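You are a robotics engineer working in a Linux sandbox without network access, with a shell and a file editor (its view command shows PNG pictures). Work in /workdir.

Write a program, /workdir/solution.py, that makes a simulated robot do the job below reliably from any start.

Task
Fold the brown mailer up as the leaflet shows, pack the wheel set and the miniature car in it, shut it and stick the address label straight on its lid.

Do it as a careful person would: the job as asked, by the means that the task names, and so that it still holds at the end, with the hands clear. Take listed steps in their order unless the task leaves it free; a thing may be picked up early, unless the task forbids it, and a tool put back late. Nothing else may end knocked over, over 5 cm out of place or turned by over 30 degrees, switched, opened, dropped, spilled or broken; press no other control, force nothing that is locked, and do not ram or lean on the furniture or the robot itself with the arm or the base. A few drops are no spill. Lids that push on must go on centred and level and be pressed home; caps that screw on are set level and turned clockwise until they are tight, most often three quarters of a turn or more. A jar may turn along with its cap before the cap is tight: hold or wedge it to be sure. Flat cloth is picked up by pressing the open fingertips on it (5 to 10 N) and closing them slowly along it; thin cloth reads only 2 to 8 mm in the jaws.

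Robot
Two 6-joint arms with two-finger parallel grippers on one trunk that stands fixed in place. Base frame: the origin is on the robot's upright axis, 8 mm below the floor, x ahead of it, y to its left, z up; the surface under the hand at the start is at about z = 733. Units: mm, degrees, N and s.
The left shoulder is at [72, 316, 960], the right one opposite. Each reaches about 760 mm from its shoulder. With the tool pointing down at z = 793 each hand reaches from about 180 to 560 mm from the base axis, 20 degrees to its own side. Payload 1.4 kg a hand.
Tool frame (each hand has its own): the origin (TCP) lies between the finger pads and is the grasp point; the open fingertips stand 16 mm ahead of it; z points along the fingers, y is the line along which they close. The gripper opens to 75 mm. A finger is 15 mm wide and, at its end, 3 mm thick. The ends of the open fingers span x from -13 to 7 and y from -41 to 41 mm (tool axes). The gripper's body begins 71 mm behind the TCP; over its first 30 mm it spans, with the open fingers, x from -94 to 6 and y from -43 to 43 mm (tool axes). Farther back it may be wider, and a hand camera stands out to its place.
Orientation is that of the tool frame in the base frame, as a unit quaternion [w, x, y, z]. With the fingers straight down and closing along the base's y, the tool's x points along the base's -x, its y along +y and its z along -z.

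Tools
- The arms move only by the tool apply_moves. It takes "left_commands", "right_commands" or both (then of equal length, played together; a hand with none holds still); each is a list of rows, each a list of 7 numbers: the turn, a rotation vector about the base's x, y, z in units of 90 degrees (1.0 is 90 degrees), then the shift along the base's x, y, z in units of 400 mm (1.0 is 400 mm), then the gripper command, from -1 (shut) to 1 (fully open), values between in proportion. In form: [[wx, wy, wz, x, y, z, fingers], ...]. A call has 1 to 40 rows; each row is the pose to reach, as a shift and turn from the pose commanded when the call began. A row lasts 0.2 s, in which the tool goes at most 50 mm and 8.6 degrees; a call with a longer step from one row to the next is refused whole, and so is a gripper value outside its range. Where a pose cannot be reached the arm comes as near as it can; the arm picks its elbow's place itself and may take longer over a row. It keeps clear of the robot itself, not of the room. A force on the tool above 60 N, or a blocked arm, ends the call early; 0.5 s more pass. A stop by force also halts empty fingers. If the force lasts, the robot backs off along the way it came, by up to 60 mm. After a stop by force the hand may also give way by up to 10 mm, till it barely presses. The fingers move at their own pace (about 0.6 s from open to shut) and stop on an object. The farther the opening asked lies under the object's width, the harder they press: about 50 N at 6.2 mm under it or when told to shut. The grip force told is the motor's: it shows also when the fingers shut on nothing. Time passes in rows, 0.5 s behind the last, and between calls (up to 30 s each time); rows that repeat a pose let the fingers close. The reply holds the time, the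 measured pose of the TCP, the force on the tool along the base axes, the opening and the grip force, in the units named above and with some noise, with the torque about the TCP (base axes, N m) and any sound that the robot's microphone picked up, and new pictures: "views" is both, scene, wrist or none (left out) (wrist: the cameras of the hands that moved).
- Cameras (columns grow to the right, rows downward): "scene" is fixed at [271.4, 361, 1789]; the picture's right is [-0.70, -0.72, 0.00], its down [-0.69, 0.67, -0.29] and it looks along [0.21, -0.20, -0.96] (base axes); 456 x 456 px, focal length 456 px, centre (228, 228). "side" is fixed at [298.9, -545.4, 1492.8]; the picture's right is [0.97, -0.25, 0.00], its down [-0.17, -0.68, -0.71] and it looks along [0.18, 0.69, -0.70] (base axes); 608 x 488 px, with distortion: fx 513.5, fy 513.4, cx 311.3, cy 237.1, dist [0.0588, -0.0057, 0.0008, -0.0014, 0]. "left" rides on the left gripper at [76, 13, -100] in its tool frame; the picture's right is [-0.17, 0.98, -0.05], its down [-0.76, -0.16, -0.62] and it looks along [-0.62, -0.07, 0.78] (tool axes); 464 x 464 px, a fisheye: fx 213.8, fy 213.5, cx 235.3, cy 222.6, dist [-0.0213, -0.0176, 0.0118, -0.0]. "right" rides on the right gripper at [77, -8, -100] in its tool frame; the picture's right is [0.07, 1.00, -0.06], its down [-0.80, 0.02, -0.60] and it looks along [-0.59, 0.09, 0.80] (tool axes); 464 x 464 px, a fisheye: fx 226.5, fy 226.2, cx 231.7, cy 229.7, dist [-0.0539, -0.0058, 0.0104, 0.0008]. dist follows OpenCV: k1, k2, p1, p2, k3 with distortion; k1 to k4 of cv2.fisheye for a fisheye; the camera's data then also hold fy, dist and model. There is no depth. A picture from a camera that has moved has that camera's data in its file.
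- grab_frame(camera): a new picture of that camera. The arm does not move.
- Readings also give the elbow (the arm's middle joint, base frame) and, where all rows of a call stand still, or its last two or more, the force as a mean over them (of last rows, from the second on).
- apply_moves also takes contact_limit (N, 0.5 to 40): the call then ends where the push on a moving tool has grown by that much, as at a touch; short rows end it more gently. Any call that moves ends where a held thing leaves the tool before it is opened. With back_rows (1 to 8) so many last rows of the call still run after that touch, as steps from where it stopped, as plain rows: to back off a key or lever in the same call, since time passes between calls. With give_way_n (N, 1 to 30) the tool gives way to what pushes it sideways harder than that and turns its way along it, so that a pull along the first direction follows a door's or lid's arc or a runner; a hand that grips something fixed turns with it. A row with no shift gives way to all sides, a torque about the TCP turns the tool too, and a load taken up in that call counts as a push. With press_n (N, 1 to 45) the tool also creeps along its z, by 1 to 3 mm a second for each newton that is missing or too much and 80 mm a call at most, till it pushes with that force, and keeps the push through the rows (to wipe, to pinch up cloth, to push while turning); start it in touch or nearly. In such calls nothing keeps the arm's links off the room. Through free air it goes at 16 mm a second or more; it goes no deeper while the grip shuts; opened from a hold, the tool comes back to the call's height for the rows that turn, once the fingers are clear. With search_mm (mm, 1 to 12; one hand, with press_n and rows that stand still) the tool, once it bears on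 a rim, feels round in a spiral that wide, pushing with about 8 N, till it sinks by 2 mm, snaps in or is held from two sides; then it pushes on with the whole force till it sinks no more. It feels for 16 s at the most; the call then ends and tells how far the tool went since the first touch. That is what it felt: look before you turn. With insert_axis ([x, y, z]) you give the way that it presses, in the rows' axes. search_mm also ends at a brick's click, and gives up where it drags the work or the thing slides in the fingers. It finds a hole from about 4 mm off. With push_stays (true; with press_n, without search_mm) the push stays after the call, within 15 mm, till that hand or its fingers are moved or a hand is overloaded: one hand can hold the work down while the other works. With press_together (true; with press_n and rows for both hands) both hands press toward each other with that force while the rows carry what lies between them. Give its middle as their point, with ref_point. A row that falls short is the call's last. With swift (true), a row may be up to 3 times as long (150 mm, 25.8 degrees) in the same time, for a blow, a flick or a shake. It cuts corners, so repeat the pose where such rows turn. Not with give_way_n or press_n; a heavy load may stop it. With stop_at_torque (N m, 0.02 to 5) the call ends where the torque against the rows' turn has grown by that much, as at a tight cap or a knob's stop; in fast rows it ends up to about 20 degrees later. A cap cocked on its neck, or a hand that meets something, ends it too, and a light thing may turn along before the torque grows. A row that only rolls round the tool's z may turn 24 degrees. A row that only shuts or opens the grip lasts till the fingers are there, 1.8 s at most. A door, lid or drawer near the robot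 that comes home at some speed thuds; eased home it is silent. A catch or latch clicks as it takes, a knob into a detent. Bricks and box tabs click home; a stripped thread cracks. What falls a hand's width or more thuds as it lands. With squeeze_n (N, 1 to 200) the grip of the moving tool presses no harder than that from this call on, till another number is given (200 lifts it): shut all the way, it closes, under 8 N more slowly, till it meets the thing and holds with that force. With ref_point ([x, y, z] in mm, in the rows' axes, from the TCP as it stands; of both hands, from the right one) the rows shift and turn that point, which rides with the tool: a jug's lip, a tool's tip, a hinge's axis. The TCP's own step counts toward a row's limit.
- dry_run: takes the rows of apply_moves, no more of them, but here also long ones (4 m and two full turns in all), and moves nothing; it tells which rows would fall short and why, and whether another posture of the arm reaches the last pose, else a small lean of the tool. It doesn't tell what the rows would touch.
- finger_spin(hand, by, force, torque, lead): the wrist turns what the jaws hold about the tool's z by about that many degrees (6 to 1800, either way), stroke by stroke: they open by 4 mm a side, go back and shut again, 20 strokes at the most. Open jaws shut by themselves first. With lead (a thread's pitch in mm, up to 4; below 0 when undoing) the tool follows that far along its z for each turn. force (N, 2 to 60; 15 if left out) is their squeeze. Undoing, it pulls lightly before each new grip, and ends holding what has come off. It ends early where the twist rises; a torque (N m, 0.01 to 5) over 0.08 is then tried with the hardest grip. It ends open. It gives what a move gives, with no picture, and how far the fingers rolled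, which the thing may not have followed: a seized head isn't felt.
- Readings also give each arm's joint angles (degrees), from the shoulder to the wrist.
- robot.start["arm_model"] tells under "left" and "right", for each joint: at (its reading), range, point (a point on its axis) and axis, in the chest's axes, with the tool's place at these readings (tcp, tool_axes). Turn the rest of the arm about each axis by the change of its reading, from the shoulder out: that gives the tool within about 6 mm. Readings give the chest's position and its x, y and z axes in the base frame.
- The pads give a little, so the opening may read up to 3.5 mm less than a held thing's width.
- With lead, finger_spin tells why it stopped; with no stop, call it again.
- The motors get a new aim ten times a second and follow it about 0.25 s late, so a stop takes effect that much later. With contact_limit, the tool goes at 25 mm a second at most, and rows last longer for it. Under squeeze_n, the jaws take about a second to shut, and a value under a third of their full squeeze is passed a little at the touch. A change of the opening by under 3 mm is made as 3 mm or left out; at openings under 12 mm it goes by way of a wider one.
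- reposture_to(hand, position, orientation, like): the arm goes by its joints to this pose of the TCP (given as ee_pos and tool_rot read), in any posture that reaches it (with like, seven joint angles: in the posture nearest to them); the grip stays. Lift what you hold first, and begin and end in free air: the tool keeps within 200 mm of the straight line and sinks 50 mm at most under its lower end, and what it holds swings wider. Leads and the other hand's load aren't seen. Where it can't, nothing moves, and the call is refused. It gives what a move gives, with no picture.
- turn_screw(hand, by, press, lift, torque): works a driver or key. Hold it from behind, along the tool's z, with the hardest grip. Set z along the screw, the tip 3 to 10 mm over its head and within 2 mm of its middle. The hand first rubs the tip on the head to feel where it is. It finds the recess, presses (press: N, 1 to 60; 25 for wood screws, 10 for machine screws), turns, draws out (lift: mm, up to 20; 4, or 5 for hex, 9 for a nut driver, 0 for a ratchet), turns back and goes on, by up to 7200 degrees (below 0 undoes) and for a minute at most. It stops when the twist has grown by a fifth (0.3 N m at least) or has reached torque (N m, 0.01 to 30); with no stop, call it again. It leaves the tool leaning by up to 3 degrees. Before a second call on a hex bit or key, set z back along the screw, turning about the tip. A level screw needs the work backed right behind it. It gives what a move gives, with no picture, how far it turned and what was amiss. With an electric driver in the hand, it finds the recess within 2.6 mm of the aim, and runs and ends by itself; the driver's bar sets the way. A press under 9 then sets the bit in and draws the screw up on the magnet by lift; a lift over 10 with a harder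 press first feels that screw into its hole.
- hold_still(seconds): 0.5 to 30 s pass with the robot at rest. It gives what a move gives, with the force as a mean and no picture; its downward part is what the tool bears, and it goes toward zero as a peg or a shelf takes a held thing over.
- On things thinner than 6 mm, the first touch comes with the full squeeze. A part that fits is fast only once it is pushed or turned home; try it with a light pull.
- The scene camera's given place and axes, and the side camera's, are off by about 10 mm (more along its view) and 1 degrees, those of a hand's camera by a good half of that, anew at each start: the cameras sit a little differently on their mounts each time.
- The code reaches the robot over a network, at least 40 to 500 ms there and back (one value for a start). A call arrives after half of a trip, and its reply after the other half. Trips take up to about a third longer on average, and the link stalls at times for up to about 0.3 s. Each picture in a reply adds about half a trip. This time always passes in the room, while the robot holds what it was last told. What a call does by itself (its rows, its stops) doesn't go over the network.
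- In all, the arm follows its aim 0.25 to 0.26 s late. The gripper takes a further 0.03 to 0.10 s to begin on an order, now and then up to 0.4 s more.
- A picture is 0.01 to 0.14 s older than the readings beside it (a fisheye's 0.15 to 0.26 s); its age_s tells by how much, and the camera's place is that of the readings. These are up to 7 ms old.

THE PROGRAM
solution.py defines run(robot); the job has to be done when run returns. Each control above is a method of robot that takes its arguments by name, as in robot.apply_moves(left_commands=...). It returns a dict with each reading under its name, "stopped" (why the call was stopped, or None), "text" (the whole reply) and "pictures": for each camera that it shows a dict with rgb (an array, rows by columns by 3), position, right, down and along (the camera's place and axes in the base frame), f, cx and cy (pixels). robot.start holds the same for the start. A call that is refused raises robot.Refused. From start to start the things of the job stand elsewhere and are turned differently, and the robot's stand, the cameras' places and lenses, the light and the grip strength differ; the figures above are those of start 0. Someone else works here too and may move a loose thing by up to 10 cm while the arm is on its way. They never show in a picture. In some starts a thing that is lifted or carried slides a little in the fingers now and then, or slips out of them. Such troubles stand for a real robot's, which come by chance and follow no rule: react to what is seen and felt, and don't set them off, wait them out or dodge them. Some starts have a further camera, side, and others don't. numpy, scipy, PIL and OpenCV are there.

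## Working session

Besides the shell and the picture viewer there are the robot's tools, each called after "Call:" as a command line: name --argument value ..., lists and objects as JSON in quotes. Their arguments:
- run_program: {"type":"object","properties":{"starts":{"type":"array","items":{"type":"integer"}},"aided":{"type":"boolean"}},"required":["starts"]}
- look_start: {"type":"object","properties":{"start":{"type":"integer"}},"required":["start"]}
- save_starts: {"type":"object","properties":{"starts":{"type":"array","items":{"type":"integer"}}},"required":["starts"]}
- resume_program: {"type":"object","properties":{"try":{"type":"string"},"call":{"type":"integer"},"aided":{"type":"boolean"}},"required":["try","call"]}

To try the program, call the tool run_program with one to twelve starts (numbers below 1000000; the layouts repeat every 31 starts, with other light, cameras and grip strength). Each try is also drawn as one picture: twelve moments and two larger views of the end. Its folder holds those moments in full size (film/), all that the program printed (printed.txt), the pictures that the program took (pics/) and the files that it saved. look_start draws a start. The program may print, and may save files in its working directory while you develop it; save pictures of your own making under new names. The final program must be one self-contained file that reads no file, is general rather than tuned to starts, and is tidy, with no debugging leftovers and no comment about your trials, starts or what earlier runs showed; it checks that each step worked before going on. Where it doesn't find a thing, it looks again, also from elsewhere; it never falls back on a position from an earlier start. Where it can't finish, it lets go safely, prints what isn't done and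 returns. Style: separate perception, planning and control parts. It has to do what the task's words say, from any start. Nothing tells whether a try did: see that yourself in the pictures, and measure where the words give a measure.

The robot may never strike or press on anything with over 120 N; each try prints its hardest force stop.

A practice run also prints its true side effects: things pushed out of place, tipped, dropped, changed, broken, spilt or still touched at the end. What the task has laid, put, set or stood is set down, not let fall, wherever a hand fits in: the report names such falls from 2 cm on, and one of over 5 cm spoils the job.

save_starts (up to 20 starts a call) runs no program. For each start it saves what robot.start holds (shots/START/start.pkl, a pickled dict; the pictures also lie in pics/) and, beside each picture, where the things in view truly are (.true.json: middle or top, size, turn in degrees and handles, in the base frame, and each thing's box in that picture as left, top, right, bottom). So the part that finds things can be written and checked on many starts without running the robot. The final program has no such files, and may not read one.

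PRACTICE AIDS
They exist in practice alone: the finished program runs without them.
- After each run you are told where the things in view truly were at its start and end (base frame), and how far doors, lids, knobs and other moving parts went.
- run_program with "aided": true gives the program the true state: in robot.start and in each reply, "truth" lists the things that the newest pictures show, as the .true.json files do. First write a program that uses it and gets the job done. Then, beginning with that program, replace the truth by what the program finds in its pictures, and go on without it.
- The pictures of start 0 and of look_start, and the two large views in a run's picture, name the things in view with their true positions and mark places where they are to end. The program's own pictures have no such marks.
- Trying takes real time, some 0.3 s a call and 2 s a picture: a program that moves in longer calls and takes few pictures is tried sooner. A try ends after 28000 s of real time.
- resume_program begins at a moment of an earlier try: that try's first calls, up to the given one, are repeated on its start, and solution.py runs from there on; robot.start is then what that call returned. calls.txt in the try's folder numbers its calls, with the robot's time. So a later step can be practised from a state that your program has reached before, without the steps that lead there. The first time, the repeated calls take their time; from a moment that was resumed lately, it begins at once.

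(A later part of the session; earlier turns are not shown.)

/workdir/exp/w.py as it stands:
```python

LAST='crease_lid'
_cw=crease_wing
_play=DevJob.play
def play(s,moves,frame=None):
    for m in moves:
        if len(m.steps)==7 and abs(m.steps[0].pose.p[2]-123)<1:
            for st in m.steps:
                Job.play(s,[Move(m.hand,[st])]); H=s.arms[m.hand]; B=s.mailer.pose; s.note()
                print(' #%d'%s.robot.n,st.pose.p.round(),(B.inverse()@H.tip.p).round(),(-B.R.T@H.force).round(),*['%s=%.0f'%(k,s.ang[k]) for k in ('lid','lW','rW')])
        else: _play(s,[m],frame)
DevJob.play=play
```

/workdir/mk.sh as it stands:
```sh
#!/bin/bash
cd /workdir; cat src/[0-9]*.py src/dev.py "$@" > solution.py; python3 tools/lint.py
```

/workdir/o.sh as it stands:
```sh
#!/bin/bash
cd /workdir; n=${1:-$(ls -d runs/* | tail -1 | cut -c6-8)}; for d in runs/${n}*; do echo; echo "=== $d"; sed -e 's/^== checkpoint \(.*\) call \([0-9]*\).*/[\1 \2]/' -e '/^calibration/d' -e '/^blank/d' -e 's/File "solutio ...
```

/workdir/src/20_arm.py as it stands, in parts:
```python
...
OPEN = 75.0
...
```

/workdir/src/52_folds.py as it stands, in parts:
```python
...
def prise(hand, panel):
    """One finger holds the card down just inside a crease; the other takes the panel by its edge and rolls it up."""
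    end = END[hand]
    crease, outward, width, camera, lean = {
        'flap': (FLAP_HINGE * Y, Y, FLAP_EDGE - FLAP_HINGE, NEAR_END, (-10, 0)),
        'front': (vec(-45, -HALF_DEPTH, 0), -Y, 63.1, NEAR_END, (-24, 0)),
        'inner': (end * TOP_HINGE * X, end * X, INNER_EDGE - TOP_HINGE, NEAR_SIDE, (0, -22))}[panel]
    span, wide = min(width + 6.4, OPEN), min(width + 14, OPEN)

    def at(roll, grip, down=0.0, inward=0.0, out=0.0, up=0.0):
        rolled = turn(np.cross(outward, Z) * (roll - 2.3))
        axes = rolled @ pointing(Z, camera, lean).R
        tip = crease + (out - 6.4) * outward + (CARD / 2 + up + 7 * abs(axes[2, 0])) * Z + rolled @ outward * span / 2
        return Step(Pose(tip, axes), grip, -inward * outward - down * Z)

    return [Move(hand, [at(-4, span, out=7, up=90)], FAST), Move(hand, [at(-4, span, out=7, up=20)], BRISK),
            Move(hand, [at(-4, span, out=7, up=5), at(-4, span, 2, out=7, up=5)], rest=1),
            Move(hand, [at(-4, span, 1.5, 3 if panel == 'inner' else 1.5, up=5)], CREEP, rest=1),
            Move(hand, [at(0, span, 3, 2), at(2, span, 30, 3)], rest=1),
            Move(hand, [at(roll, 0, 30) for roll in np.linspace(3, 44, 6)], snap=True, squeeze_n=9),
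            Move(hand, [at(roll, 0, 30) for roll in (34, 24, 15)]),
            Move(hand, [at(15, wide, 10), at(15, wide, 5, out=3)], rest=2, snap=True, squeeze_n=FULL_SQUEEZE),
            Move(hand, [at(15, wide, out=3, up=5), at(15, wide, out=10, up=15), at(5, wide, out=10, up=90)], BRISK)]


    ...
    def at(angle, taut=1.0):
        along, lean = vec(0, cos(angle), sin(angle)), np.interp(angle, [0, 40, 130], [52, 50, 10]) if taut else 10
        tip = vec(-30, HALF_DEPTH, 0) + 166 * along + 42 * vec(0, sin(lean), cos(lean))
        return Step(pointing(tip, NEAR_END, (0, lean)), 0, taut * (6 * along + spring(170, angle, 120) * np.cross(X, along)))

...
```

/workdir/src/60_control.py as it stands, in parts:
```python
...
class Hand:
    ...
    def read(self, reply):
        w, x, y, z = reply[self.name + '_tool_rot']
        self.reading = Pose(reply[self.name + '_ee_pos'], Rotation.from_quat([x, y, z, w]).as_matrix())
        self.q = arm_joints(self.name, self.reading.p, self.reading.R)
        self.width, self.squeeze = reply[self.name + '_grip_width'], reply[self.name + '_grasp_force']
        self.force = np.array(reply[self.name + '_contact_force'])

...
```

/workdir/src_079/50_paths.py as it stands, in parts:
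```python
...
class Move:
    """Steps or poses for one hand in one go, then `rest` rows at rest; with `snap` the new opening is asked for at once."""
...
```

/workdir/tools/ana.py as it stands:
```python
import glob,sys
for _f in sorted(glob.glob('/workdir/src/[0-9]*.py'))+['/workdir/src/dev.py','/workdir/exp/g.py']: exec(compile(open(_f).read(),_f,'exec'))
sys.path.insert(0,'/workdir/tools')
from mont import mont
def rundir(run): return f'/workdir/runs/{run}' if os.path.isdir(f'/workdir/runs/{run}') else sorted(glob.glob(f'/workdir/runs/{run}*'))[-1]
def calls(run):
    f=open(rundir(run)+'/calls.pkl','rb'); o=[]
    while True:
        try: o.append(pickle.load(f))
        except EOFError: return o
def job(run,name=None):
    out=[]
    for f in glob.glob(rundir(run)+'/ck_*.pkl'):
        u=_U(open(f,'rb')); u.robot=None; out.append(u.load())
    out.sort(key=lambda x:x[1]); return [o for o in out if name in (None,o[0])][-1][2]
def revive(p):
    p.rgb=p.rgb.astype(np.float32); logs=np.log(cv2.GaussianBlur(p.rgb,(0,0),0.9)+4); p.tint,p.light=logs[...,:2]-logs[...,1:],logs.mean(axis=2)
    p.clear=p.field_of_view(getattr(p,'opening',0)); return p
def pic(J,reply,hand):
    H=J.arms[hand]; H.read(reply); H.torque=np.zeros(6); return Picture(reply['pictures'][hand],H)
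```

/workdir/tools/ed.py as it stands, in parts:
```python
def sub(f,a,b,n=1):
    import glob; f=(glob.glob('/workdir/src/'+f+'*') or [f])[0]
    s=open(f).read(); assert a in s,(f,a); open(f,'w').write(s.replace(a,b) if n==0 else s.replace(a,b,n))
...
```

```bash
cd /workdir && cat src/60_control.py src/10_geometry.py src/30_mailer.py
```

```text
# =====================================================================================================
# Control
# =====================================================================================================

ROW_TIME, MAX_ROWS, ROW_LIMITS = 0.2, 40, (49.0, 8.2)


class Hand:
    """One arm: what it was told and what it reads. Poses are those of the point between the fingertips."""

    def __init__(self, name, reply):
        self.name = name
        self.errors = ArmErrors(name)
        self.heading, self.torque = np.zeros(6), np.zeros(6)
        self.read(reply)
        self.halt(Step(self.reading, min(self.width, OPEN)))
        self.in_doubt = False

    def read(self, reply):
        w, x, y, z = reply[self.name + '_tool_rot']
        self.reading = Pose(reply[self.name + '_ee_pos'], Rotation.from_quat([x, y, z, w]).as_matrix())
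        self.q = arm_joints(self.name, self.reading.p, self.reading.R)
        self.width, self.squeeze = reply[self.name + '_grip_width'], reply[self.name + '_grasp_force']
        self.force = np.array(reply[self.name + '_contact_force'])

    def halt(self, command):
        """A path has ended early, at this command; the next one begins where the fingers are."""
        self.command, self.step, self.torque, self.in_doubt = command.pose, command, np.zeros(6), True
        self.recalibrate(self.errors)

    def recalibrate(self, errors):
        self.errors = errors
        self.step = Step(self.tip, self.step.grip)
        self.aimed_q = self.errors.true_joints(self.aim)

    @property
    def aim(self):
        return self.step.pose

    @property
    def loaded_q(self):
        return self.q - JOINT_GIVE * self.torque

    @property
    def tip(self):
        return self.errors.true_tcp(self.loaded_q, self.heading) @ Pose(TCP_TO_TIP)

    def halfway(self, start, goal):
        """The middle of a wide turn, on the side on which the wrist can make it."""
        step = start.toward(goal, 0.5)
        q = sum(self.errors.true_joints(self.errors.within_reach(end.pose)) for end in (start, goal)) / 2
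        return Step(Pose(step.pose.p, arm_chain(self.name, q)[0].R), step.grip)

    def command_for(self, step, brief=False):
        """The TCP pose to ask for: each joint is led by its friction and by the torque that the push needs.

        The push is eased where the motors would be overtaxed or the pose that is asked for would lie in the robot's body.
        """
        q = self.errors.true_joints(self.errors.within_reach(step.pose))
        self.heading, self.aimed_q = np.clip(self.heading + (q - self.aimed_q) / 0.4, -1, 1), q
        torque = push_torques(self.name, q, step.pose @ (0, 0, -step.behind), step.push)
        q = q - self.errors.joint_errors(gravity_torques(self.name, q), self.heading) + JOINT_FRICTION * self.heading
        for share in np.linspace(1, 0, 21) / max(np.max(np.abs(torque) / (BRIEF_STRENGTH if brief else LASTING_STRENGTH)), 1):
            self.step, self.torque = step, share * torque
            self.command = arm_chain(self.name, q + self.torque * (JOINT_GIVE + 1 / JOINT_STIFFNESS))[0]
            bearable = brief or np.linalg.norm(self.command.p - step.pose @ -TCP_TO_TIP) < LASTING_LEAD
            if not torque.any() or (bearable and reserves(self.name, self.command.p, self.command.R)[-1] > 0.6):
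                break
        return Step(self.command, step.grip)


class Arms:
    """Plays fingertip paths on one or both arms."""

    def __init__(self, robot):
        self.robot, self.sounds = robot, ''
        self.hands = {name: Hand(name, robot.start) for name in HANDS}

    def __getitem__(self, name):
        return self.hands[name]

    def move(self, paths, speed=BRISK, rest=0, snap=False, brief=False, **options):
        """paths: for each hand a list of steps or poses; the lists are played in step."""
        for name in paths if snap else ():
            last = self[name].step
            self[name].step = Step(last.pose, paths[name][0].grip, last.push, last.behind)
        origin = {name: Step(hand.command, hand.step.grip) for name, hand in self.hands.items()}
        try:
            goals = [{name: self[name].command_for(steps[name], brief) for name in paths} for steps in self.sample(paths, speed, rest)]
            return self.follow(origin, goals, **options)
        except (self.robot.Refused, Mishap) as error:
            for name, hand in self.hands.items():
                hand.halt(origin[name])
            raise Mishap(str(error))

    def follow(self, origin, goals, views=None, carrying=False, **options):
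        """Plays commands call by call and keeps `origin` at the last one that the robot took.

        The path goes on after a row that falls a little short, and after card has slipped through the fingers.
        """
        setbacks = 0
        while goals:
            goals = self.within_limits(origin, goals)
            pictures = {'views': views} if views and len(goals) <= MAX_ROWS else {}
            reply = self.robot.apply_moves(**self.rows(origin, goals[:MAX_ROWS]), **options, **pictures)
            self.take(reply)
            stopped, short = reply['stopped'], re.search(r'(\w+) hand out of reach.*short by ([\d.]+)', reply['text'])
            early = re.search(r'row (\d+)', stopped or short[0]) if stopped or short else None
            done = min(int(early[1]) if early else MAX_ROWS, len(goals))
            before = ([dict(origin)] + goals)[done - 1]
            origin.update(goals[done - 1])
            goals = [{**origin, **goal} for goal in goals[done - 1:]] if stopped else goals[done:]
            setbacks += bool(early)
            if stopped:
                origin.update({name: Step(self[name].reading, step.grip) for name, step in origin.items()})
                if carrying or 'left the tool' not in stopped or setbacks > 12:
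                    raise Mishap(stopped)
            elif short:
                name, missing = short[1], float(short[2])
                origin[name] = origin[name].toward(before[name], missing / max(origin[name].pose.gap(before[name].pose)[0], missing, 1))
                self[name].in_doubt = True
                if missing > 20 or setbacks > 12:
                    raise Mishap(short[0])
        return reply

    def can_reach(self, name, pose):
        """Whether a hand gets there past the robot's body and the other arm."""
        hand = copy(self[name])
        origin = {name: Step(hand.command, hand.step.grip)}
        with suppress(self.robot.Refused, Mishap):
            return 'short by' not in self.robot.dry_run(**self.rows(origin, [{name: hand.command_for(Step(pose, 0))}]))['text']
        return False

    @staticmethod
    def within_limits(origin, goals):
        rows = [origin]
        for goal in goals:
            last = rows[-1]
            count = 1 + int(max(max(np.divide(last[name].pose.gap(goal[name].pose), ROW_LIMITS)) for name in goal))
            rows += [{name: last[name].toward(goal[name], k / count) for name in goal} for k in range(1, count + 1)]
        return rows[1:]

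    def sample(self, paths, speed, rest):
        now = {name: self[name].step for name in paths}
        rows = []
        for index in range(max(map(len, paths.values()))):
            goal = dict(now)
            for name, path in paths.items():
                if index < len(path):
                    step = path[index] if isinstance(path[index], Step) else Step(path[index])
                    goal[name] = Step(step.pose, now[name].grip if step.grip is None else step.grip, step.push, step.behind)
            if max(now[name].pose.gap(goal[name].pose)[1] for name in paths) > 100:
                halfway = {name: self[name].halfway(now[name], goal[name]) for name in paths}
                rows += self.stretch(now, halfway, speed)
                now = halfway
            rows += self.stretch(now, goal, speed)
            now = goal
        return rows + rows[-1:] * rest

    @staticmethod
    def stretch(start, goal, speed):
        limits = (speed * ROW_TIME, min(7.0, speed * ROW_TIME * 0.6), 5.0)
        sizes = [(*start[name].pose.gap(goal[name].pose), np.linalg.norm(goal[name].push - start[name].push)) for name in goal]
        count = max(1, int(np.ceil(np.divide(sizes, limits).max() - 1e-6)))
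        return [{name: start[name].toward(goal[name], k / count) for name in goal} for k in range(1, count + 1)]

    @staticmethod
    def rows(origin, commands):
        def row(start, step):
            return np.r_[turn_vector(step.pose.R @ start.R.T) / 90, (step.pose.p - start.p) / 400,
                         np.clip(2 * step.grip / OPEN - 1, -1, 1)].tolist()

        return {name + '_commands': [row(origin[name].pose, steps[name]) for steps in commands] for name in commands[0]}

    def take(self, reply):
        self.sounds += ''.join(re.findall('heard.*', reply['text']))
        for hand in self.hands.values():
            hand.read(reply)
            hand.in_doubt |= bool(reply['stopped'])

    def settle(self, name):
        """After a stop the commanded pose is known only roughly; in free air it can be set anew."""
        hand = self[name]
        if hand.in_doubt:
            x, y, z, w = Rotation.from_matrix(hand.command.R).as_quat()
            with suppress(self.robot.Refused):
                reply = self.robot.reposture_to(hand=name, position=hand.command.p.tolist(), orientation=[w, x, y, z])
                hand.in_doubt = False
                self.take(reply)
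import re
from contextlib import contextmanager, suppress
from copy import copy
from functools import cached_property
from itertools import islice, product

import cv2
import numpy as np
from scipy.ndimage import minimum_filter
from scipy.optimize import least_squares
from scipy.spatial import ConvexHull, cKDTree
from scipy.spatial.transform import Rotation

# =====================================================================================================
# Geometry
# =====================================================================================================

X, Y, Z = np.eye(3)
LEFT, RIGHT = 'left', 'right'
HANDS = (LEFT, RIGHT)
SIDE = {LEFT: 1, RIGHT: -1}
OTHER = {LEFT: RIGHT, RIGHT: LEFT}


class Failure(Exception):
    """A step that could not be done."""


class Mishap(Exception):
    """A move that went wrong; the step may be tried again."""


def vec(*values):
    return np.array(values, float)


def unit(v):
    v = np.asarray(v, float)
    return v / (np.linalg.norm(v, axis=-1, keepdims=True) + 1e-12)


def cos(degrees):
    return np.cos(np.radians(degrees))


def sin(degrees):
    return np.sin(np.radians(degrees))


def bearing(v):
    return np.degrees(np.arctan2(v[1], v[0]))


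def wrap(degrees, period=360.0):
    return (degrees + period / 2) % period - period / 2


def turn(rotation_vector):
    """Rotation matrix of a rotation vector in degrees."""
    return cv2.Rodrigues(np.radians(np.asarray(rotation_vector, float)))[0]


def turn_vector(matrix):
    return np.degrees(Rotation.from_matrix(matrix).as_rotvec())


class Pose:
    """A rigid transform; `pose @ x` applies it to another pose or to points."""

    def __init__(self, p=(0, 0, 0), R=None):
        self.p = np.array(p, float)
        self.R = np.eye(3) if R is None else R

    def __matmul__(self, other):
        if isinstance(other, Pose):
            return Pose(self.R @ other.p + self.p, self.R @ other.R)
        return np.asarray(other, float) @ self.R.T + self.p

    def inverse(self):
        return Pose(-self.R.T @ self.p, self.R.T)

    def shifted(self, by):
        return Pose(self.p + by, self.R)

    def toward(self, other, share):
        return Pose(self.p + share * (other.p - self.p), turn(share * turn_vector(other.R @ self.R.T)) @ self.R)

    def gap(self, other):
        """Distance and angle to another pose."""
        return np.linalg.norm(other.p - self.p), np.linalg.norm(turn_vector(other.R @ self.R.T))

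    @property
    def yaw(self):
        return bearing(self.R[:, 0])


def level_pose(x, y, z, yaw):
    return Pose((x, y, z), turn(yaw * Z))


def level_grid(frame, half_x, half_y, step):
    """Points of a level plane round the origin of a frame, x along the rows of the array and y along its columns."""
    xs, ys = np.meshgrid(np.arange(-half_x, half_x + 1e-6, step), np.arange(-half_y, half_y + 1e-6, step), indexing='ij')
    return frame @ np.stack([xs, ys, np.zeros_like(xs)], axis=-1)


def box_distance(points, half_size):
    """How far points are from a box round the origin; below zero inside."""
    beyond = np.abs(points) - half_size
    return np.linalg.norm(np.maximum(beyond, 0), axis=-1) + np.minimum(beyond.max(axis=-1), 0)


def nudged(pose, change):
    """The pose, shifted and turned in its own axes."""
    return pose @ Pose(change[:3], turn(change[3:]))


def difference(pose, other):
    """The nudge that leads from one pose to the other."""
    change = pose.inverse() @ other
    return np.r_[change.p, np.degrees(cv2.Rodrigues(change.R)[0][:, 0])]


# =====================================================================================================
# Models: the mailer
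#
# Its frame lies on the table under the middle of its floor: u along its length, v toward the lid, w up.
# =====================================================================================================

CARD = 3.0
HALF_LENGTH, HALF_DEPTH, HEIGHT = 88.3, 53.5, 64.7
EAR_HINGE, WING_HINGE, TOP_HINGE, INNER_HINGE, INNER_EDGE = 85.0, 77.0, 151.4, 158.1, 220.0
LID_HINGE, FLAP_HINGE, FLAP_EDGE = 116.7, 220.3, 276.0
END = {LEFT: -1, RIGHT: 1}


class Panel:
    """A flat piece of the blank, hinged to its parent along a crease across `outward`, that far from the middle."""

    def __init__(self, parent, outward, crease, outline):
        self.parent, self.axis, self.pivot = parent, np.cross(outward, Z), crease * outward + CARD / 2 * Z
        corners = np.c_[np.array(outline, float), np.full(len(outline), CARD / 2)]
        if np.cross(corners, np.roll(corners, -1, axis=0))[:, 2].sum() < 0:
            corners = corners[::-1]
        self.rim, self.marks, self.tangents = trace(corners)
        self.sides = ConvexHull(corners[:, :2]).equations

    def fold(self, angle):
        rotation = turn(angle * self.axis)
        return Pose(self.pivot - rotation @ self.pivot, rotation)

    def hides(self, points, eye):
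        """Which points, given in the frame of the flat panel, it hides from an eye."""
        depth, height = points[:, 2] - CARD / 2, eye[2] - CARD / 2
        crossing = points + (eye - points) * (depth / (depth - height + 1e-9))[:, None]
        return (depth * np.sign(height) < -1) & np.all(crossing[:, :2] @ self.sides[:, :2].T + self.sides[:, 2] < 2, axis=1)


def trace(corners, spacing=5.0):
    """A closed outline in short pieces; and points along its longer sides, with their directions."""
    rim, marks, tangents = [], [], []
    for start, end in zip(corners, np.roll(corners, -1, axis=0)):
        length, along = np.linalg.norm(end - start), unit(end - start)
        rim += list(np.linspace(start, end, 1 + int(length / 15), endpoint=False))
        for distance in np.linspace(3, length - 3, int(length / spacing)) if length >= 10 else ():
            marks.append(start + distance * along)
            tangents.append(along)
    return np.array(rim), np.array(marks), np.array(tangents)


def cut_panels():
    def whole(half):
        return half + [(-u, v) for u, v in half[::-1]]

    flap_corner = [(50.5 + 22 * cos(a), 254 + 22 * sin(a)) for a in range(0, 91, 18)]
    panels = {
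        'floor': Panel(None, X, 0, whole([(HALF_LENGTH, -HALF_DEPTH), (HALF_LENGTH, HALF_DEPTH)])),
        'front': Panel('floor', -Y, HALF_DEPTH,
                       whole([(4, -107.5), (10, -116.6), (EAR_HINGE, -116.6), (EAR_HINGE, -HALF_DEPTH)])),
        'back': Panel('floor', Y, HALF_DEPTH, whole([(EAR_HINGE, HALF_DEPTH), (EAR_HINGE, LID_HINGE)])),
        'lid': Panel('back', Y, LID_HINGE, whole([(WING_HINGE, LID_HINGE), (WING_HINGE, FLAP_HINGE)])),
        'flap': Panel('lid', Y, FLAP_HINGE, whole([(72.5, FLAP_HINGE)] + flap_corner))}
    ear = [(EAR_HINGE, 56.5), (135, 60), (135, 99), (110, 113), (EAR_HINGE, 114)]
    wing = [(WING_HINGE, 119.5), (90, 122), (100, 127), (110, 135), (120, 146), (131, 161), (131, 192), (WING_HINGE, 212)]
    inner = [(INNER_HINGE, 50), (INNER_EDGE, 48), (INNER_EDGE, 39), (223.5, 37), (223.5, 19), (INNER_EDGE, 17)]
    for side, end in END.items():
        for name, parent, crease, outline in (
                ('front ear', 'front', EAR_HINGE, [(u, -v) for u, v in ear]),
                ('back ear', 'back', EAR_HINGE, ear),
                ('wing', 'lid', WING_HINGE, wing),
                ('outer', 'floor', HALF_LENGTH, [(HALF_LENGTH, HALF_DEPTH), (TOP_HINGE, HALF_DEPTH)]),
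                ('top', side + ' outer', TOP_HINGE, [(TOP_HINGE, 50), (INNER_HINGE, 50)]),
                ('inner', side + ' top', INNER_HINGE, inner)):
            if name in ('outer', 'top', 'inner'):
                outline = outline + [(u, -v) for u, v in outline[::-1]]
            panels[side + ' ' + name] = Panel(parent, end * X, crease, [(end * u, v) for u, v in outline])
    return panels


PANELS = cut_panels()


def held_by_tabs(side):
    return ['back', 'front'] + [side + ' ' + name for name in ('front ear', 'back ear', 'outer', 'top', 'inner')]


class Mailer:
    """Where the mailer stands and how far each panel is folded."""

    def __init__(self, pose, angles=None):
        self.pose, self.angles = pose, dict(angles or {})

    def folded(self, angles):
        return Mailer(self.pose, {**self.angles, **angles})

    @property
    def locked(self):
        """The panels that a locked end wall holds square."""
        return {name for side in END if self.angles.get(side + ' outer', 0) > 80 for name in held_by_tabs(side)}

    @property
    def lid_lean(self):
        """How far the lid leans forward from upright."""
        return self.angles['back'] + self.angles['lid'] - 90

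    @cached_property
    def panel_poses(self):
        poses = {None: self.pose}
        for name, panel in PANELS.items():
            angle = self.angles.get(name, 0)
            poses[name] = poses[panel.parent] @ panel.fold(angle) if angle else poses[panel.parent]
        return [(panel, poses[name]) for name, panel in PANELS.items()]

    def rims(self):
        return [pose @ panel.rim for panel, pose in self.panel_poses]

    def edges(self):
        """Points along the panels' edges, the edges' directions, and the step from there to a face of the card."""
        parts = [(pose @ panel.marks, panel.tangents @ pose.R.T, np.tile(CARD / 2 * pose.R[:, 2], (len(panel.marks), 1)))
                 for panel, pose in self.panel_poses]
        return [np.vstack(column) for column in zip(*parts)]

    def hides(self, points, eye):
        return np.any([panel.hides(pose.inverse() @ points, pose.inverse() @ eye) for panel, pose in self.panel_poses], axis=0)
```

```bash
cd /workdir && cat tools/tc.py tools/pp.py tools/ed.py; cat src/50_paths.py; for s in 89 90; do echo == $s; cut -c1-170 runs/092_start$s/out.txt | grep -v '^calib' | head -40; done
```

```text
exec(open('/workdir/tools/ana.py').read())
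C=calls(sys.argv[1]); a,b=map(int,sys.argv[2:4]); J=job(os.environ.get("JOB",sys.argv[1])); off=int(os.environ.get('OFF',0)); last=''
for n in range(a,b+1):
    name,kw,r=C[n-off]
    if 'left_ee_pos' not in r: continue
    T,ang=truth_of(r); box=J.W@true_box(r) if 'brown mailer' in T else box; s=''
    for h in HANDS:
        H=J.arms[h]; H.read(r); H.torque*=0
        if h+'_commands' in kw or os.environ.get('BOTH'): s+=' %s%s F%s w%.0f'%(h[0].upper() if h+'_commands' in kw else h[0],(box.inverse()@H.tip.p).round().astype(int),(-box.R.T@H.force).round().astype(int),H.width)
    t=truth_line(r).split(); print(n,s,*[x for x in t if x not in last]); last=t
exec(open('/workdir/tools/ana.py').read())
C=calls(sys.argv[1]); off=int(os.environ.get('OFF',0)); ims=[]
for a in sys.argv[2:]:
    n=int(a.rstrip('lr'))
    for h,p in C[n-off][2]['pictures'].items():
        if a[-1] not in 'lr' or a[-1]==h[0]: ims.append(cv2.resize(np.ascontiguousarray(p['rgb'][...,::-1]),None,fx=float(os.environ.get('S',1)),fy=float(os.environ.get('S',1))))
cv2.imwrite('/tmp/m.png',mont(ims,int(os.environ.get('C',2))))
def sub(f,a,b,n=1):
    import glob; f=(glob.glob('/workdir/src/'+f+'*') or [f])[0]
    s=open(f).read(); assert a in s,(f,a); open(f,'w').write(s.replace(a,b) if n==0 else s.replace(a,b,n))
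def between(f,a,b,new):
    import glob; f=(glob.glob('/workdir/src/'+f+'*') or [f])[0]
    s=open(f).read(); i=s.index(a); j=s.index(b,i+1) if b else len(s); open(f,'w').write(s[:i]+new+s[j:])


# =====================================================================================================
# Planning: poses and paths of the fingertips
# =====================================================================================================

FAST, BRISK, SLOW, CREEP = 200.0, 100.0, 45.0, 20.0
FULL_SQUEEZE = 200


class Step:
    """A waypoint: pose of the fingertips, opening (None keeps it), and a force to exert so far behind the tips."""

    def __init__(self, pose, grip=None, push=(0, 0, 0), behind=0.0):
        self.pose, self.grip, self.push, self.behind = pose, grip, np.array(push, float), behind

    def toward(self, other, share):
        return Step(self.pose.toward(other.pose, share), self.grip + share * (other.grip - self.grip),
                    self.push + share * (other.push - self.push), max(self.behind, other.behind))

    def within(self, frame):
        return Step(frame @ self.pose, self.grip, frame.R @ self.push, self.behind)


class Move:
    """Steps or poses for one hand in one go, then `rest` rows at rest; with `snap` the new opening is asked for at once."""

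    def __init__(self, hand, steps, speed=SLOW, rest=0, snap=False, **options):
        self.hand, self.steps = hand, [step if isinstance(step, Step) else Step(step) for step in steps]
        self.options = dict(options, speed=speed, rest=rest, snap=snap)


def pointing(tip, camera, lean=(0, 0)):
    """Fingers down at a point, the camera on the given side, the hand leaning by so many degrees along x and y."""
    side = unit((camera[0], camera[1], 0))
    return Pose(tip, turn(np.cross(Z, (lean[0], lean[1], 0))) @ np.array([side, np.cross(side, Z), -Z]).T)


def viewing(arm, target, distance, camera, lean):
    """A pose from which the camera sees the target past the fingers; it lies nearer or farther where it has to."""
    homeward = unit((arm_foot(arm.hand) - target)[:2])
    poses = []
    for extra in sorted(range(-44, 50, 4), key=abs):
        pose = pointing(target, unit(camera[:2]) + max(extra, 0) / 80 * homeward, vec(*lean[:2]) + extra * homeward)
        back = distance + 1.5 * max(extra, 0)
        poses.append(Pose(pose @ (0.25 * back - 47, 0, -back), pose.R))
    return max(poses, key=lambda pose: min(arm.reserves(pose).min(), JOINT_RESERVE + 1))


def resting(hand, table_height):
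    return pointing((230, 500 * SIDE[hand], table_height + 250), (-1, -0.5 * SIDE[hand]))


FIRST_VIEWS = ((0, 25, 0), (75, 15, 15), (60, -10, 35), (0, 10, 40), (-80, 5, 25), (-70, 35, 0), (-10, 10, -12))
WORKING_VIEWS = ((0, 0, 0), (80, 20, 15), (75, -15, 15), (70, 0, 48), (0, 0, 45), (10, 32, 40), (-90, 0, 25), (-80, 45, 0),
                 (0, 45, 0), (0, 20, -15))


def calibration_views(arm, blank, views, distance):
    """Views of the blank; each is given as the camera's turn inward and the lean toward the robot and outward."""
    side, target = SIDE[arm.hand], blank.pose @ (0, 55, 0)
    axes = turn((bearing(target - arm_foot(arm.hand)) + 38 * side) * Z)
    return [viewing(arm, target, distance, axes @ (-cos(roll), -side * sin(roll), 0), axes @ (-back, side * out, 0))
            for roll, back, out in views]
== 89
blank [334.7  12.2 734.8] -111 off [-4.3  3.   3.2] 0.6
table [210.7 456.2 734.8] 0 444.0 feeder [ 466.7 -425.8] -129 stations 410,40,10:2 420,20,-90:0 420,20,-90:2 420,20,-90:2 400,100,-90:3
== checkpoint survey call 20 t=63
blank [407.2  34.6 734.1] 7 off [-5.2  2.8  2.1] 0.8
== checkpoint slide_blank call 85 t=268
   #93 l[  0 237  23] e[ -6 -14  -4] F[ -1  -2 -33] w58 flap=42 moved[  0 -11   1] t0
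   #94 l[  0 244  10] e[ -8 -14  -5] F[ -2  -1 -28] w60 flap=10
   #95 l[  0 247  10] e[ -6 -10  -2] F[ 1 -1 -6] w70 flap=13
   #106 r[-45 -73  27] e[  4  33 -14] F[  2   0 -30] w25  moved[ 8 24 -1] t0
   #107 r[-45 -81  12] e[ 5 30 -6] F[  0  -2 -26] w0  moved[ -2 -20   3] t0
   #108 r[-45 -84  12] e[ 9  8 -1] F[-1 -1 -5] w75  moved[2 9 0] t0
   #117 r[-45 -82   4] e[-4 -2 -3] F[  3   8 -31] w70  moved[1 6 0] t0
#118 stopped in row 6 (right hand): the held thing left the tool
   #119 r[-45 -73  27] e[  3  26 -20] F[ -2  -1 -30] w0  moved[1 7 2] t0
   #120 r[-45 -81  12] e[ -1  18 -10] F[ -1  -3 -31] w0  moved[ -5 -13   2] t0
   #121 r[-45 -84  12] e[2 1 0] F[-1  0 -9] w75  moved[ 3 10 -1] t0
   #122 r[-45 -92  96] e[-11  -6 -10] F[-2 -1  0] w75  moved[-6 -5  0] t0
   #133 r[-45 -73  27] e[  1  28 -14] F[  2  -1 -31] w21  moved[ 7 13 -1] t0
   #134 r[-45 -81  12] e[ 2 35 -7] F[ -1  -4 -27] w0  moved[ 0 -9  1] t0
   #135 r[-45 -84  12] e[ 5 11 -1] F[ 0  0 -6] w75  moved[ 3  6 -1] t0
   #145 r[-45 -73  27] e[  3  33 -19] F[  0  -2 -27] w0  moved[ 7 10 -2] t0
   #146 r[-45 -81  12] e[ 3 37 -7] F[  0  -3 -27] w0 
   #147 r[-45 -84  12] e[ 5 12 -1] F[-2 -1 -4] w75  moved[ 1  6 -1] t0
File "solution.py", line 2164, in prise_edges | File "solution.py", line 2151, in prise_up | File "solution.py", line 1848, in tries | <run_path>.Failure: the front could
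== 90
blank [483.1  85.2 719.1] -169 off [ 0.1 -7.8 -0.6] -1.1
table [218.4 529.3 719.1] 9 480.0 feeder [ 599.1 -320.8] -87 stations 420,40,10:1 440,20,-90:0 440,20,-90:2 440,20,-90:1 410,100,-90:2
== checkpoint survey call 20 t=66
 #49 fit 0.33 [55 -1  2]
 #57 fit 0.29 [38 -2  1]
 #65 fit 0.53 [ 5 -1  0]
 #78 fit 0.50 [2 3 0]
blank [427.2  44.  720.2] 5 off [-2.  -8.   0.5] -1.1
== checkpoint slide_blank call 111 t=394
   #132 r[-45 -73  27] e[ -5  23 -22] F[ -2  -3 -26] w0 
   #133 r[-45 -81  12] e[ -6  31 -10] F[ -1  -3 -24] w0 
   #144 r[-45 -73  27] e[ -8  18 -13] F[ -2  -2 -30] w38 F=8
Backing off: the right hand did not get to its place
== checkpoint prise_edges call 166 t=521
== checkpoint fold_back_wall call 194 t=600
 #207 fit 0.65 [-2 -1 -1] lfe=-17(-12)
== checkpoint fold_front_wall call 207 t=639
== checkpoint fold_left_ears call 254 t=774
#277 heard: click, click
== checkpoint roll_left_wall call 283 t=861
== checkpoint fold_right_ears call 316 t=952
   #327 r[76 30 20] e[  0 -10 -10] F[ -1   0 -26] w28 
 #356 fit 0.76 [ 3 -4  0] rbe=100(90) rfe=98(90) rT=36(41)
 #357 fit 0.80 [ 0 -2  0] rbe=100(90) rfe=98(90)
#359 stopped in row 26 (right hand): the held thing left the tool
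#373 heard: click, click
   #375 r[76 30 20] e[  0  -9 -11] F[  1  -1 -25] w28 
== checkpoint roll_right_wall call 381 t=1164
== checkpoint pack call 414 t=1254
== checkpoint crease_lid call 467 t=1416
   #484 l[-15  23 134] e[-1  0 -1] F[ 0 -2 -3] w49 lid=10 flap=120
   #485 l[-15 -24  73] e[0 5 5] F[ 0  1 -5] w47 lid=67 flap=116
   #486 l[-15 -41  74] e[-1 15  3] F[ 0 -1 -4] w75 flap=104
   #487 l[-15 -42  60] e[-1 15  2] F[ 0 -2 -4] w75 lid=86 flap=94
   #488 l[-15 -42  60] e[-3 15 -2] F[  0   0 -16] w75 lid=91 flap=88
== checkpoint shut call 494 t=1490
label [-19.5 -13.    0.    0.   -0.   -3.4] 0.019230769230769232
label [-16.4 -15.6   0.   -0.    0.   -3.1] 0.019230769230769232
label [-10.1  -6.4   0.    0.    0.    2.9] 0.0
label [  3.6  -6.1   0.    0.    0.  -12.3] 0.0
```

```bash
cd /workdir && python3 tools/tc.py 092_start89 86 123; echo; python3 tools/tc.py 092_start85 $(grep -o 'slide_blank call [0-9]*' runs/092_start85/out.txt | awk '{print $3+2, $3+26}')
```

```text
86  R[-239 -510  250] F[ 1 -1  1] w0 box [412, 32, 732] 6 t0
87  L[-45 252 177] F[1 0 0] w0
88  L[  0 251  90] F[0 0 0] w62
89  L[  0 251  21] F[ 3 -1 -1] w62
90  L[ -4 252   3] F[ 0  1 -5] w62
91  L[ -4 244   4] F[ 1 -1 -1] w62 [413, 30,
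92  L[ -9 244  -5] F[ -1  -6 -28] w62 29,
93  L[ -5 234  13] F[ -1  -2 -33] w58 [414, 18, 7 flap=42
94  L[ -9 244   1] F[ -2   0 -28] w60 flap=10
95  L[ -2 251   7] F[ 1 -1 -6] w70 flap=13
96  L[  0 264  94] F[0 0 1] w70 23, 6
97  L[-58 263 173] F[1 1 1] w0
98  L[ 23 310 145] F[2 1 0] w0
99  L[-124  491  249] F[0 0 0] w0
100  R[ -67 -129  176] F[1 0 1] w0
101  R[-44 -88  90] F[ 2  3 -1] w69
102  R[-46 -89  22] F[ 0  0 -1] w69
103  R[-47 -90   6] F[ 1  1 -5] w69
104  R[-48 -85   5] F[ 2  3 -2] w69
105  R[-56 -91  -5] F[  0   7 -32] w69 [413, 29,
106  R[-51 -67   5] F[  2   0 -30] w25 [419, 54, 5
107  R[-52 -61   0] F[  0  -2 -26] w0 33, 8
108  R[-46 -92  11] F[-1 -1 -5] w75 42,
109  R[ -51 -105   95] F[-3 -2  1] w75 [416, 38,
110  R[ -86 -140  175] F[-1  0  0] w0
111  R[ -21 -205  146] F[ 2 -1  0] w0
112  R[ -68 -124  177] F[-2  0  0] w0
113  R[-43 -88  92] F[ 3  1 -1] w70
114  R[-44 -87  21] F[ 0  1 -1] w70
115  R[-45 -89   5] F[ 1  0 -4] w70
116  R[-46 -86   5] F[-1  2 -4] w70
117  R[-54 -91  -6] F[  3   8 -31] w70 44,
118  R[-44 -76   8] F[-3 -2 -2] w45 [418, 59, 10
119  L[-96 473 250] F[0 0 1] w0 R[-47 -56  -1] F[ -2  -1 -30] w0 [416, 51,
120  R[-51 -61  -4] F[ -1  -3 -31] w0 [413, 37, 12
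121  R[-45 -91  11] F[-1  0 -9] w75 [414, 47, 11
122  R[ -52 -100   86] F[-2 -1  0] w75 [409, 41,
123  R[ -88 -129  163] F[-2 -1  1] w75

78  L[-55 248 178] F[0 1 0] w0 box [412, 36, 719] 2 t0
79  L[  0 251  91] F[ 1 -1 -1] w62
80  L[ -1 250  20] F[ 0  1 -2] w62
81  L[ -1 251   4] F[-1  1 -5] w62
82  L[ -2 244   4] F[ 1 -1 -1] w62 [413, 34,
83  L[ -9 245  -3] F[  0  -6 -30] w62
84  L[ -6 234  17] F[ -1  -2 -33] w58 flap=46
85  L[ -9 244   4] F[ -1  -3 -32] w61 flap=14
86  L[ -2 248  10] F[-2 -1 -7] w70 flap=15
87  L[  0 256  94] F[ 0 -1  0] w70
88  L[-64 251 174] F[-1  0  0] w0
89  L[-31 326 146] F[2 1 0] w0
90  L[-178  469  249] F[-1 -1  2] w0
91  R[ -60 -133  178] F[1 0 0] w0
92  R[-45 -88  92] F[3 2 0] w69
93  R[-45 -88  21] F[ 0 -1 -1] w69
94  R[-46 -89   6] F[ 1  1 -6] w69
95  R[-47 -81   7] F[ 2  1 -3] w69
96  R[-57 -83  -5] F[  1   7 -32] w69
97  R[-53 -70  18] F[ -1   3 -32] w64 F=45
98  R[-56 -84   2] F[ -1   3 -32] w62 36, F=12
99  R[-48 -87  13] F[ 0 -1 -8] w75 F=13
100  R[-43 -93  96] F[ 0 -1  0] w75
101  R[ -68 -136  174] F[0 0 1] w0
102  R[   5 -193  147] F[1 0 0] w0
```

```bash
cd /workdir && cat > /tmp/e.py <<'EOF'
exec(open('tools/ed.py').read())
sub('52_',"""    span, wide = min(width + 6.4, OPEN), min(width + 14, OPEN)
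""","""    span, wide = min(width + 11, OPEN), min(width + 18, OPEN)
""")
sub('52_',"tip = crease + (out - 6.4) * outward","tip = crease + (out + width - span) * outward")
sub('52_',"""            Move(hand, [at(roll, 0, 30) for roll in np.linspace(3, 44, 6)], snap=True, squeeze_n=9),
""","""            Move(hand, [at(2, 0, 30)], rest=2, snap=True, squeeze_n=9),
            Move(hand, [at(roll, 0, 30) for roll in np.linspace(10, 42, 5)]),
""")
EOF
python3 /tmp/e.py; printf "LAST='prise_edges'\n" > exp/w.py; ./mk.sh exp/g.py exp/w.py
```

```text
(no output)
```

Call:
resume_program --try "092_start89" --call 85 --aided true

```text
start 89: the program ran to its end; ended at 441 s after 82 calls; force stops 0; side effects: none; picture: runs/093_start89/film.png
truly, at the start (base frame, mm): brown mailer middle [339.0, 9.0, 732.0], turned -112.0 degrees; wheel set middle [541.0, 217.0, 739.0], turned 63.0 degrees; brown mailer inside top [343.0, 8.0, 733.0], turned -112.0 degrees; miniature car middle [354.0, 259.0, 741.0], turned 146.0 degrees; address label middle [435.0, -402.0, 806.0], turned -131.0 degrees; brown mailer right front ear middle [221.0, -60.0, 732.0], turned to -0.0 degrees (shut 90.0, open 0.0); brown mailer right outer wall middle [294.0, -102.0, 732.0], turned to -0.0 degrees (shut 90.0, open 0.0); brown mailer right wall top middle [281.0, -134.0, 732.0], turned to 0.0 degrees (shut 90.0, open 0.0); brown mailer left front ear middle [302.0, 141.0, 732.0], turned to -0.0 degrees (shut 90.0, open 0.0); brown mailer right inner wall middle [268.0, -166.0, 732.0], turned to 0.0 degrees (shut 90.0, open 0.0); brown mailer front wall middle [260.0, 41.0, 732.0], turned to 0.0 degrees (shut 90.0, open 0.0); brown mailer left outer wall middle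 [384.0, 121.0, 732.0], turned to -0.0 degrees (shut 90.0, open 0.0); brown mailer right back ear middle [376.0, -122.0, 732.0], turned to 0.0 degrees (shut 90.0, open 0.0); brown mailer left wall top middle [397.0, 153.0, 732.0], turned to 0.0 degrees (shut 90.0, open 0.0); brown mailer left inner wall middle [410.0, 185.0, 732.0], turned to 0.0 degrees (shut 90.0, open 0.0); brown mailer back wall middle [418.0, -22.0, 732.0], turned to -0.0 degrees (shut 90.0, open 0.0)
truly, at the end (base frame, mm): brown mailer middle [438.0, 95.0, 732.0], turned 0.0 degrees; wheel set middle [593.0, 315.0, 739.0], turned -1.0 degrees; brown mailer inside top [438.0, 99.0, 734.0], turned 0.0 degrees; miniature car middle [496.0, 385.0, 741.0], turned -177.0 degrees; address label middle [435.0, -402.0, 806.0], turned -131.0 degrees; brown mailer front wall middle [438.0, 10.0, 733.0], turned to 1.0 degrees (shut 90.0, open 0.0); brown mailer right front ear middle [546.0, 11.0, 733.0], turned to 0.1 degrees (shut 90.0, open 0.0); brown mailer left front ear middle [329.0, 11.0, 733.0], turned to 0.0 degrees (shut 90.0, open 0.0); brown mailer right outer wall middle [558.0, 95.0, 732.0], turned to 0.1 degrees (shut 90.0, open 0.0); brown mailer left outer wall middle [317.0, 94.0, 732.0], turned to 0.0 degrees (shut 90.0, open 0.0); brown mailer right wall top middle [592.0, 95.0, 732.0], turned to 0.2 degrees (shut 90.0, open 0.0); label feeder middle [468.0, -430.0, 768.0], turned -131.0 degrees; brown mailer left wall top middle [283.0, 94.0, 732.0], turned to 0.0 degrees (shut 90.0, open 0.0); brown mailer right inner wall middle [627.0, 95.0, 732.0], turned to 0.1 degrees (shut 90.0, open 0.0); brown mailer left inner wall middle [248.0, 94.0, 732.0], turned to -0.0 degrees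 (shut 90.0, open 0.0); brown mailer back wall middle [437.0, 180.0, 732.0], turned to -0.0 degrees (shut 90.0, open 0.0)
truly, parts that move: brown mailer right front ear turns from 90 (shut) to 0 (open) degrees: -0 at the start, -0 to 0.1 on the way, 0.1 at the end; brown mailer right outer wall turns from 90 (shut) to 0 (open) degrees: -0 at the start, -0 to 0.2 on the way, 0.1 at the end; brown mailer right wall top turns from 90 (shut) to 0 (open) degrees: 0 at the start, 0 to 0.2 on the way, 0.2 at the end; brown mailer left front ear turns from 90 (shut) to 0 (open) degrees: -0 at the start, -0 to -0 on the way, 0 at the end; brown mailer right inner wall turns from 90 (shut) to 0 (open) degrees: 0 at the start, 0 to 0.1 on the way, 0.1 at the end; brown mailer front wall turns from 90 (shut) to 0 (open) degrees: 0 at the start, 0 to 1.2 on the way, 1 at the end; brown mailer left outer wall turns from 90 (shut) to 0 (open) degrees: -0 at the start, -0 to 0.1 on the way, 0 at the end; brown mailer right back ear turns from 90 (shut) to 0 (open) degrees: 0 at the start, 0 to 0.1 on the way, 0.1 at the end
```

```bash
cd /workdir && ./o.sh; OFF=85 python3 tools/tc.py 093_start89 90 112 2>&1 | tail -24
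```

```text
=== runs/093_start89
resumed slide_blank 092_start89 0.00
 #94 l[0 235 24] e[-7 -16 -5] F[-1 -1 -33] w62 flap=41 moved[-2 -15 1] t0
 #95 l[0 242 10] e[-9 -17 -6] F[-1 -2 -28] w64 flap=10
 #96 l[0 245 10] e[-6 -10 -2] F[0 1 -7] w73 flap=12
 #108 r[-45 -71 27] e[2 31 -12] F[2 0 -30] w34 moved[6 22 -2] t0
 #109 r[-45 -79 12] e[4 39 -6] F[0 -4 -25] w0 moved[0 -13 1] t0
 #110 r[-45 -82 12] e[5 11 -2] F[0 -1 -4] w75 
 #121 r[-45 -71 27] e[2 34 -14] F[0 -1 -31] w23 moved[9 21 -2] t0
Backing off: the right hand did not get to its place
 #139 r[-45 -71 27] e[3 32 -12] F[1 1 -30] w31 moved[8 24 -2] t0
Backing off: the right hand did not get to its place
 #155 r[-45 -80 4] e[-4 -1 -3] F[1 6 -32] w74 moved[1 6 0] t0
 #157 r[-45 -71 27] e[0 30 -14] F[0 -3 -30] w22 moved[3 19 -1] t0
Backing off: the right hand did not get to its place
prise_edges | prise_up | tries | <run_path>.Failure: the front could not be bent up
Traceback (most recent call last):
  File "/workdir/tools/tc.py", line 2, in <module>
    C=calls(sys.argv[1]); a,b=map(int,sys.argv[2:4]); J=job(os.environ.get("JOB",sys.argv[1])); off=int(os.environ.get('OFF',0)); last=''
                                                        ~~~^^^^^^^^^^^^^^^^^^^^^^^^^^^^^^^^^^^
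  File "<string>", line 15, in job
IndexError: list index out of range
```

```bash
cd /workdir && JOB=092_start89 OFF=85 python3 tools/tc.py 093_start89 88 124 2>&1 | tail -40; cat tools/ana.py
```

```text
88  L[  3 248  90] F[3 0 0] w66 box [412, 32, 732] 6 t0
89  L[  1 248  21] F[2 0 0] w66
90  L[ -2 249   3] F[-1  0 -4] w66
91  L[ -2 244   3] F[ 1 -2 -2] w66
92  L[ -8 241  -5] F[ -1  -6 -27] w66 [413, 30,
93  L[ -8 242  -4] F[ -1  -2 -28] w66
94  L[ -2 232  13] F[ -1  -1 -33] w62 15, 7 flap=41
95  L[ -6 242   1] F[ -1  -2 -28] w64 flap=10
96  L[ -2 249   8] F[ 0  1 -7] w73 [411, 17, 6 flap=12
97  L[  2 261  92] F[-2  1  1] w73 23,
98  L[-55 262 172] F[0 0 0] w0
99  L[ 28 306 147] F[2 1 0] w0
100  L[-118  490  249] F[-3 -1 -2] w0
101  R[ -67 -127  179] F[1 1 0] w0
102  R[-43 -86  89] F[1 1 0] w74
103  R[-44 -85  20] F[ 2  1 -1] w74
104  R[-45 -85   6] F[ 0  0 -4] w74
105  R[-45 -78   6] F[ 2  2 -4] w74 24,
106  R[-54 -83  -5] F[  1   7 -31] w74 [412, 25,
107  R[-54 -84  -5] F[  1   4 -31] w73
108  R[-50 -63   8] F[  2   0 -30] w34 [416, 47, 4 F=1
109  R[-50 -54   0] F[  0  -4 -25] w0 [417, 35, 5
110  R[-45 -85  10] F[ 0 -1 -4] w75 [419, 37, 4
111  R[-49 -99  95] F[-1  0  1] w75 32,
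112  R[ -81 -137  175] F[-1  0  1] w0
113  R[ -11 -200  147] F[-1 -1  0] w0
114  R[ -65 -130  178] F[-3  0 -1] w0
115  R[-45 -86  91] F[1 1 0] w74
116  R[-44 -86  22] F[ 1  0 -2] w74
117  R[-46 -88   5] F[ 2  2 -5] w74
118  R[-47 -79   6] F[ 2  2 -2] w74
119  R[-56 -84  -5] F[  1   6 -31] w74 33,
120  R[-55 -85  -5] F[  1   4 -32] w72 32,
121  R[-51 -59   5] F[  0  -1 -31] w23 [426, 54, 2 F=1
122  R[-52 -54  -1] F[  0  -4 -27] w0 [427, 45, 3
123  L[-161  461  248] F[ 0 -1  0] w0 R[-47 -47   4] F[ 2  2 -3] w0
124  L[-160  461  248] F[-1 -1 -1] w25
import glob,sys
for _f in sorted(glob.glob('/workdir/src/[0-9]*.py'))+['/workdir/src/dev.py','/workdir/exp/g.py']: exec(compile(open(_f).read(),_f,'exec'))
sys.path.insert(0,'/workdir/tools')
from mont import mont
def rundir(run): return f'/workdir/runs/{run}' if os.path.isdir(f'/workdir/runs/{run}') else sorted(glob.glob(f'/workdir/runs/{run}*'))[-1]
def calls(run):
    f=open(rundir(run)+'/calls.pkl','rb'); o=[]
    while True:
        try: o.append(pickle.load(f))
        except EOFError: return o
def job(run,name=None):
    out=[]
    for f in glob.glob(rundir(run)+'/ck_*.pkl'):
        u=_U(open(f,'rb')); u.robot=None; out.append(u.load())
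    out.sort(key=lambda x:x[1]); return [o for o in out if name in (None,o[0])][-1][2]
def revive(p):
    p.rgb=p.rgb.astype(np.float32); logs=np.log(cv2.GaussianBlur(p.rgb,(0,0),0.9)+4); p.tint,p.light=logs[...,:2]-logs[...,1:],logs.mean(axis=2)
    p.clear=p.field_of_view(getattr(p,'opening',0)); return p
def pic(J,reply,hand):
    H=J.arms[hand]; H.read(reply); H.torque=np.zeros(6); return Picture(reply['pictures'][hand],H)
```

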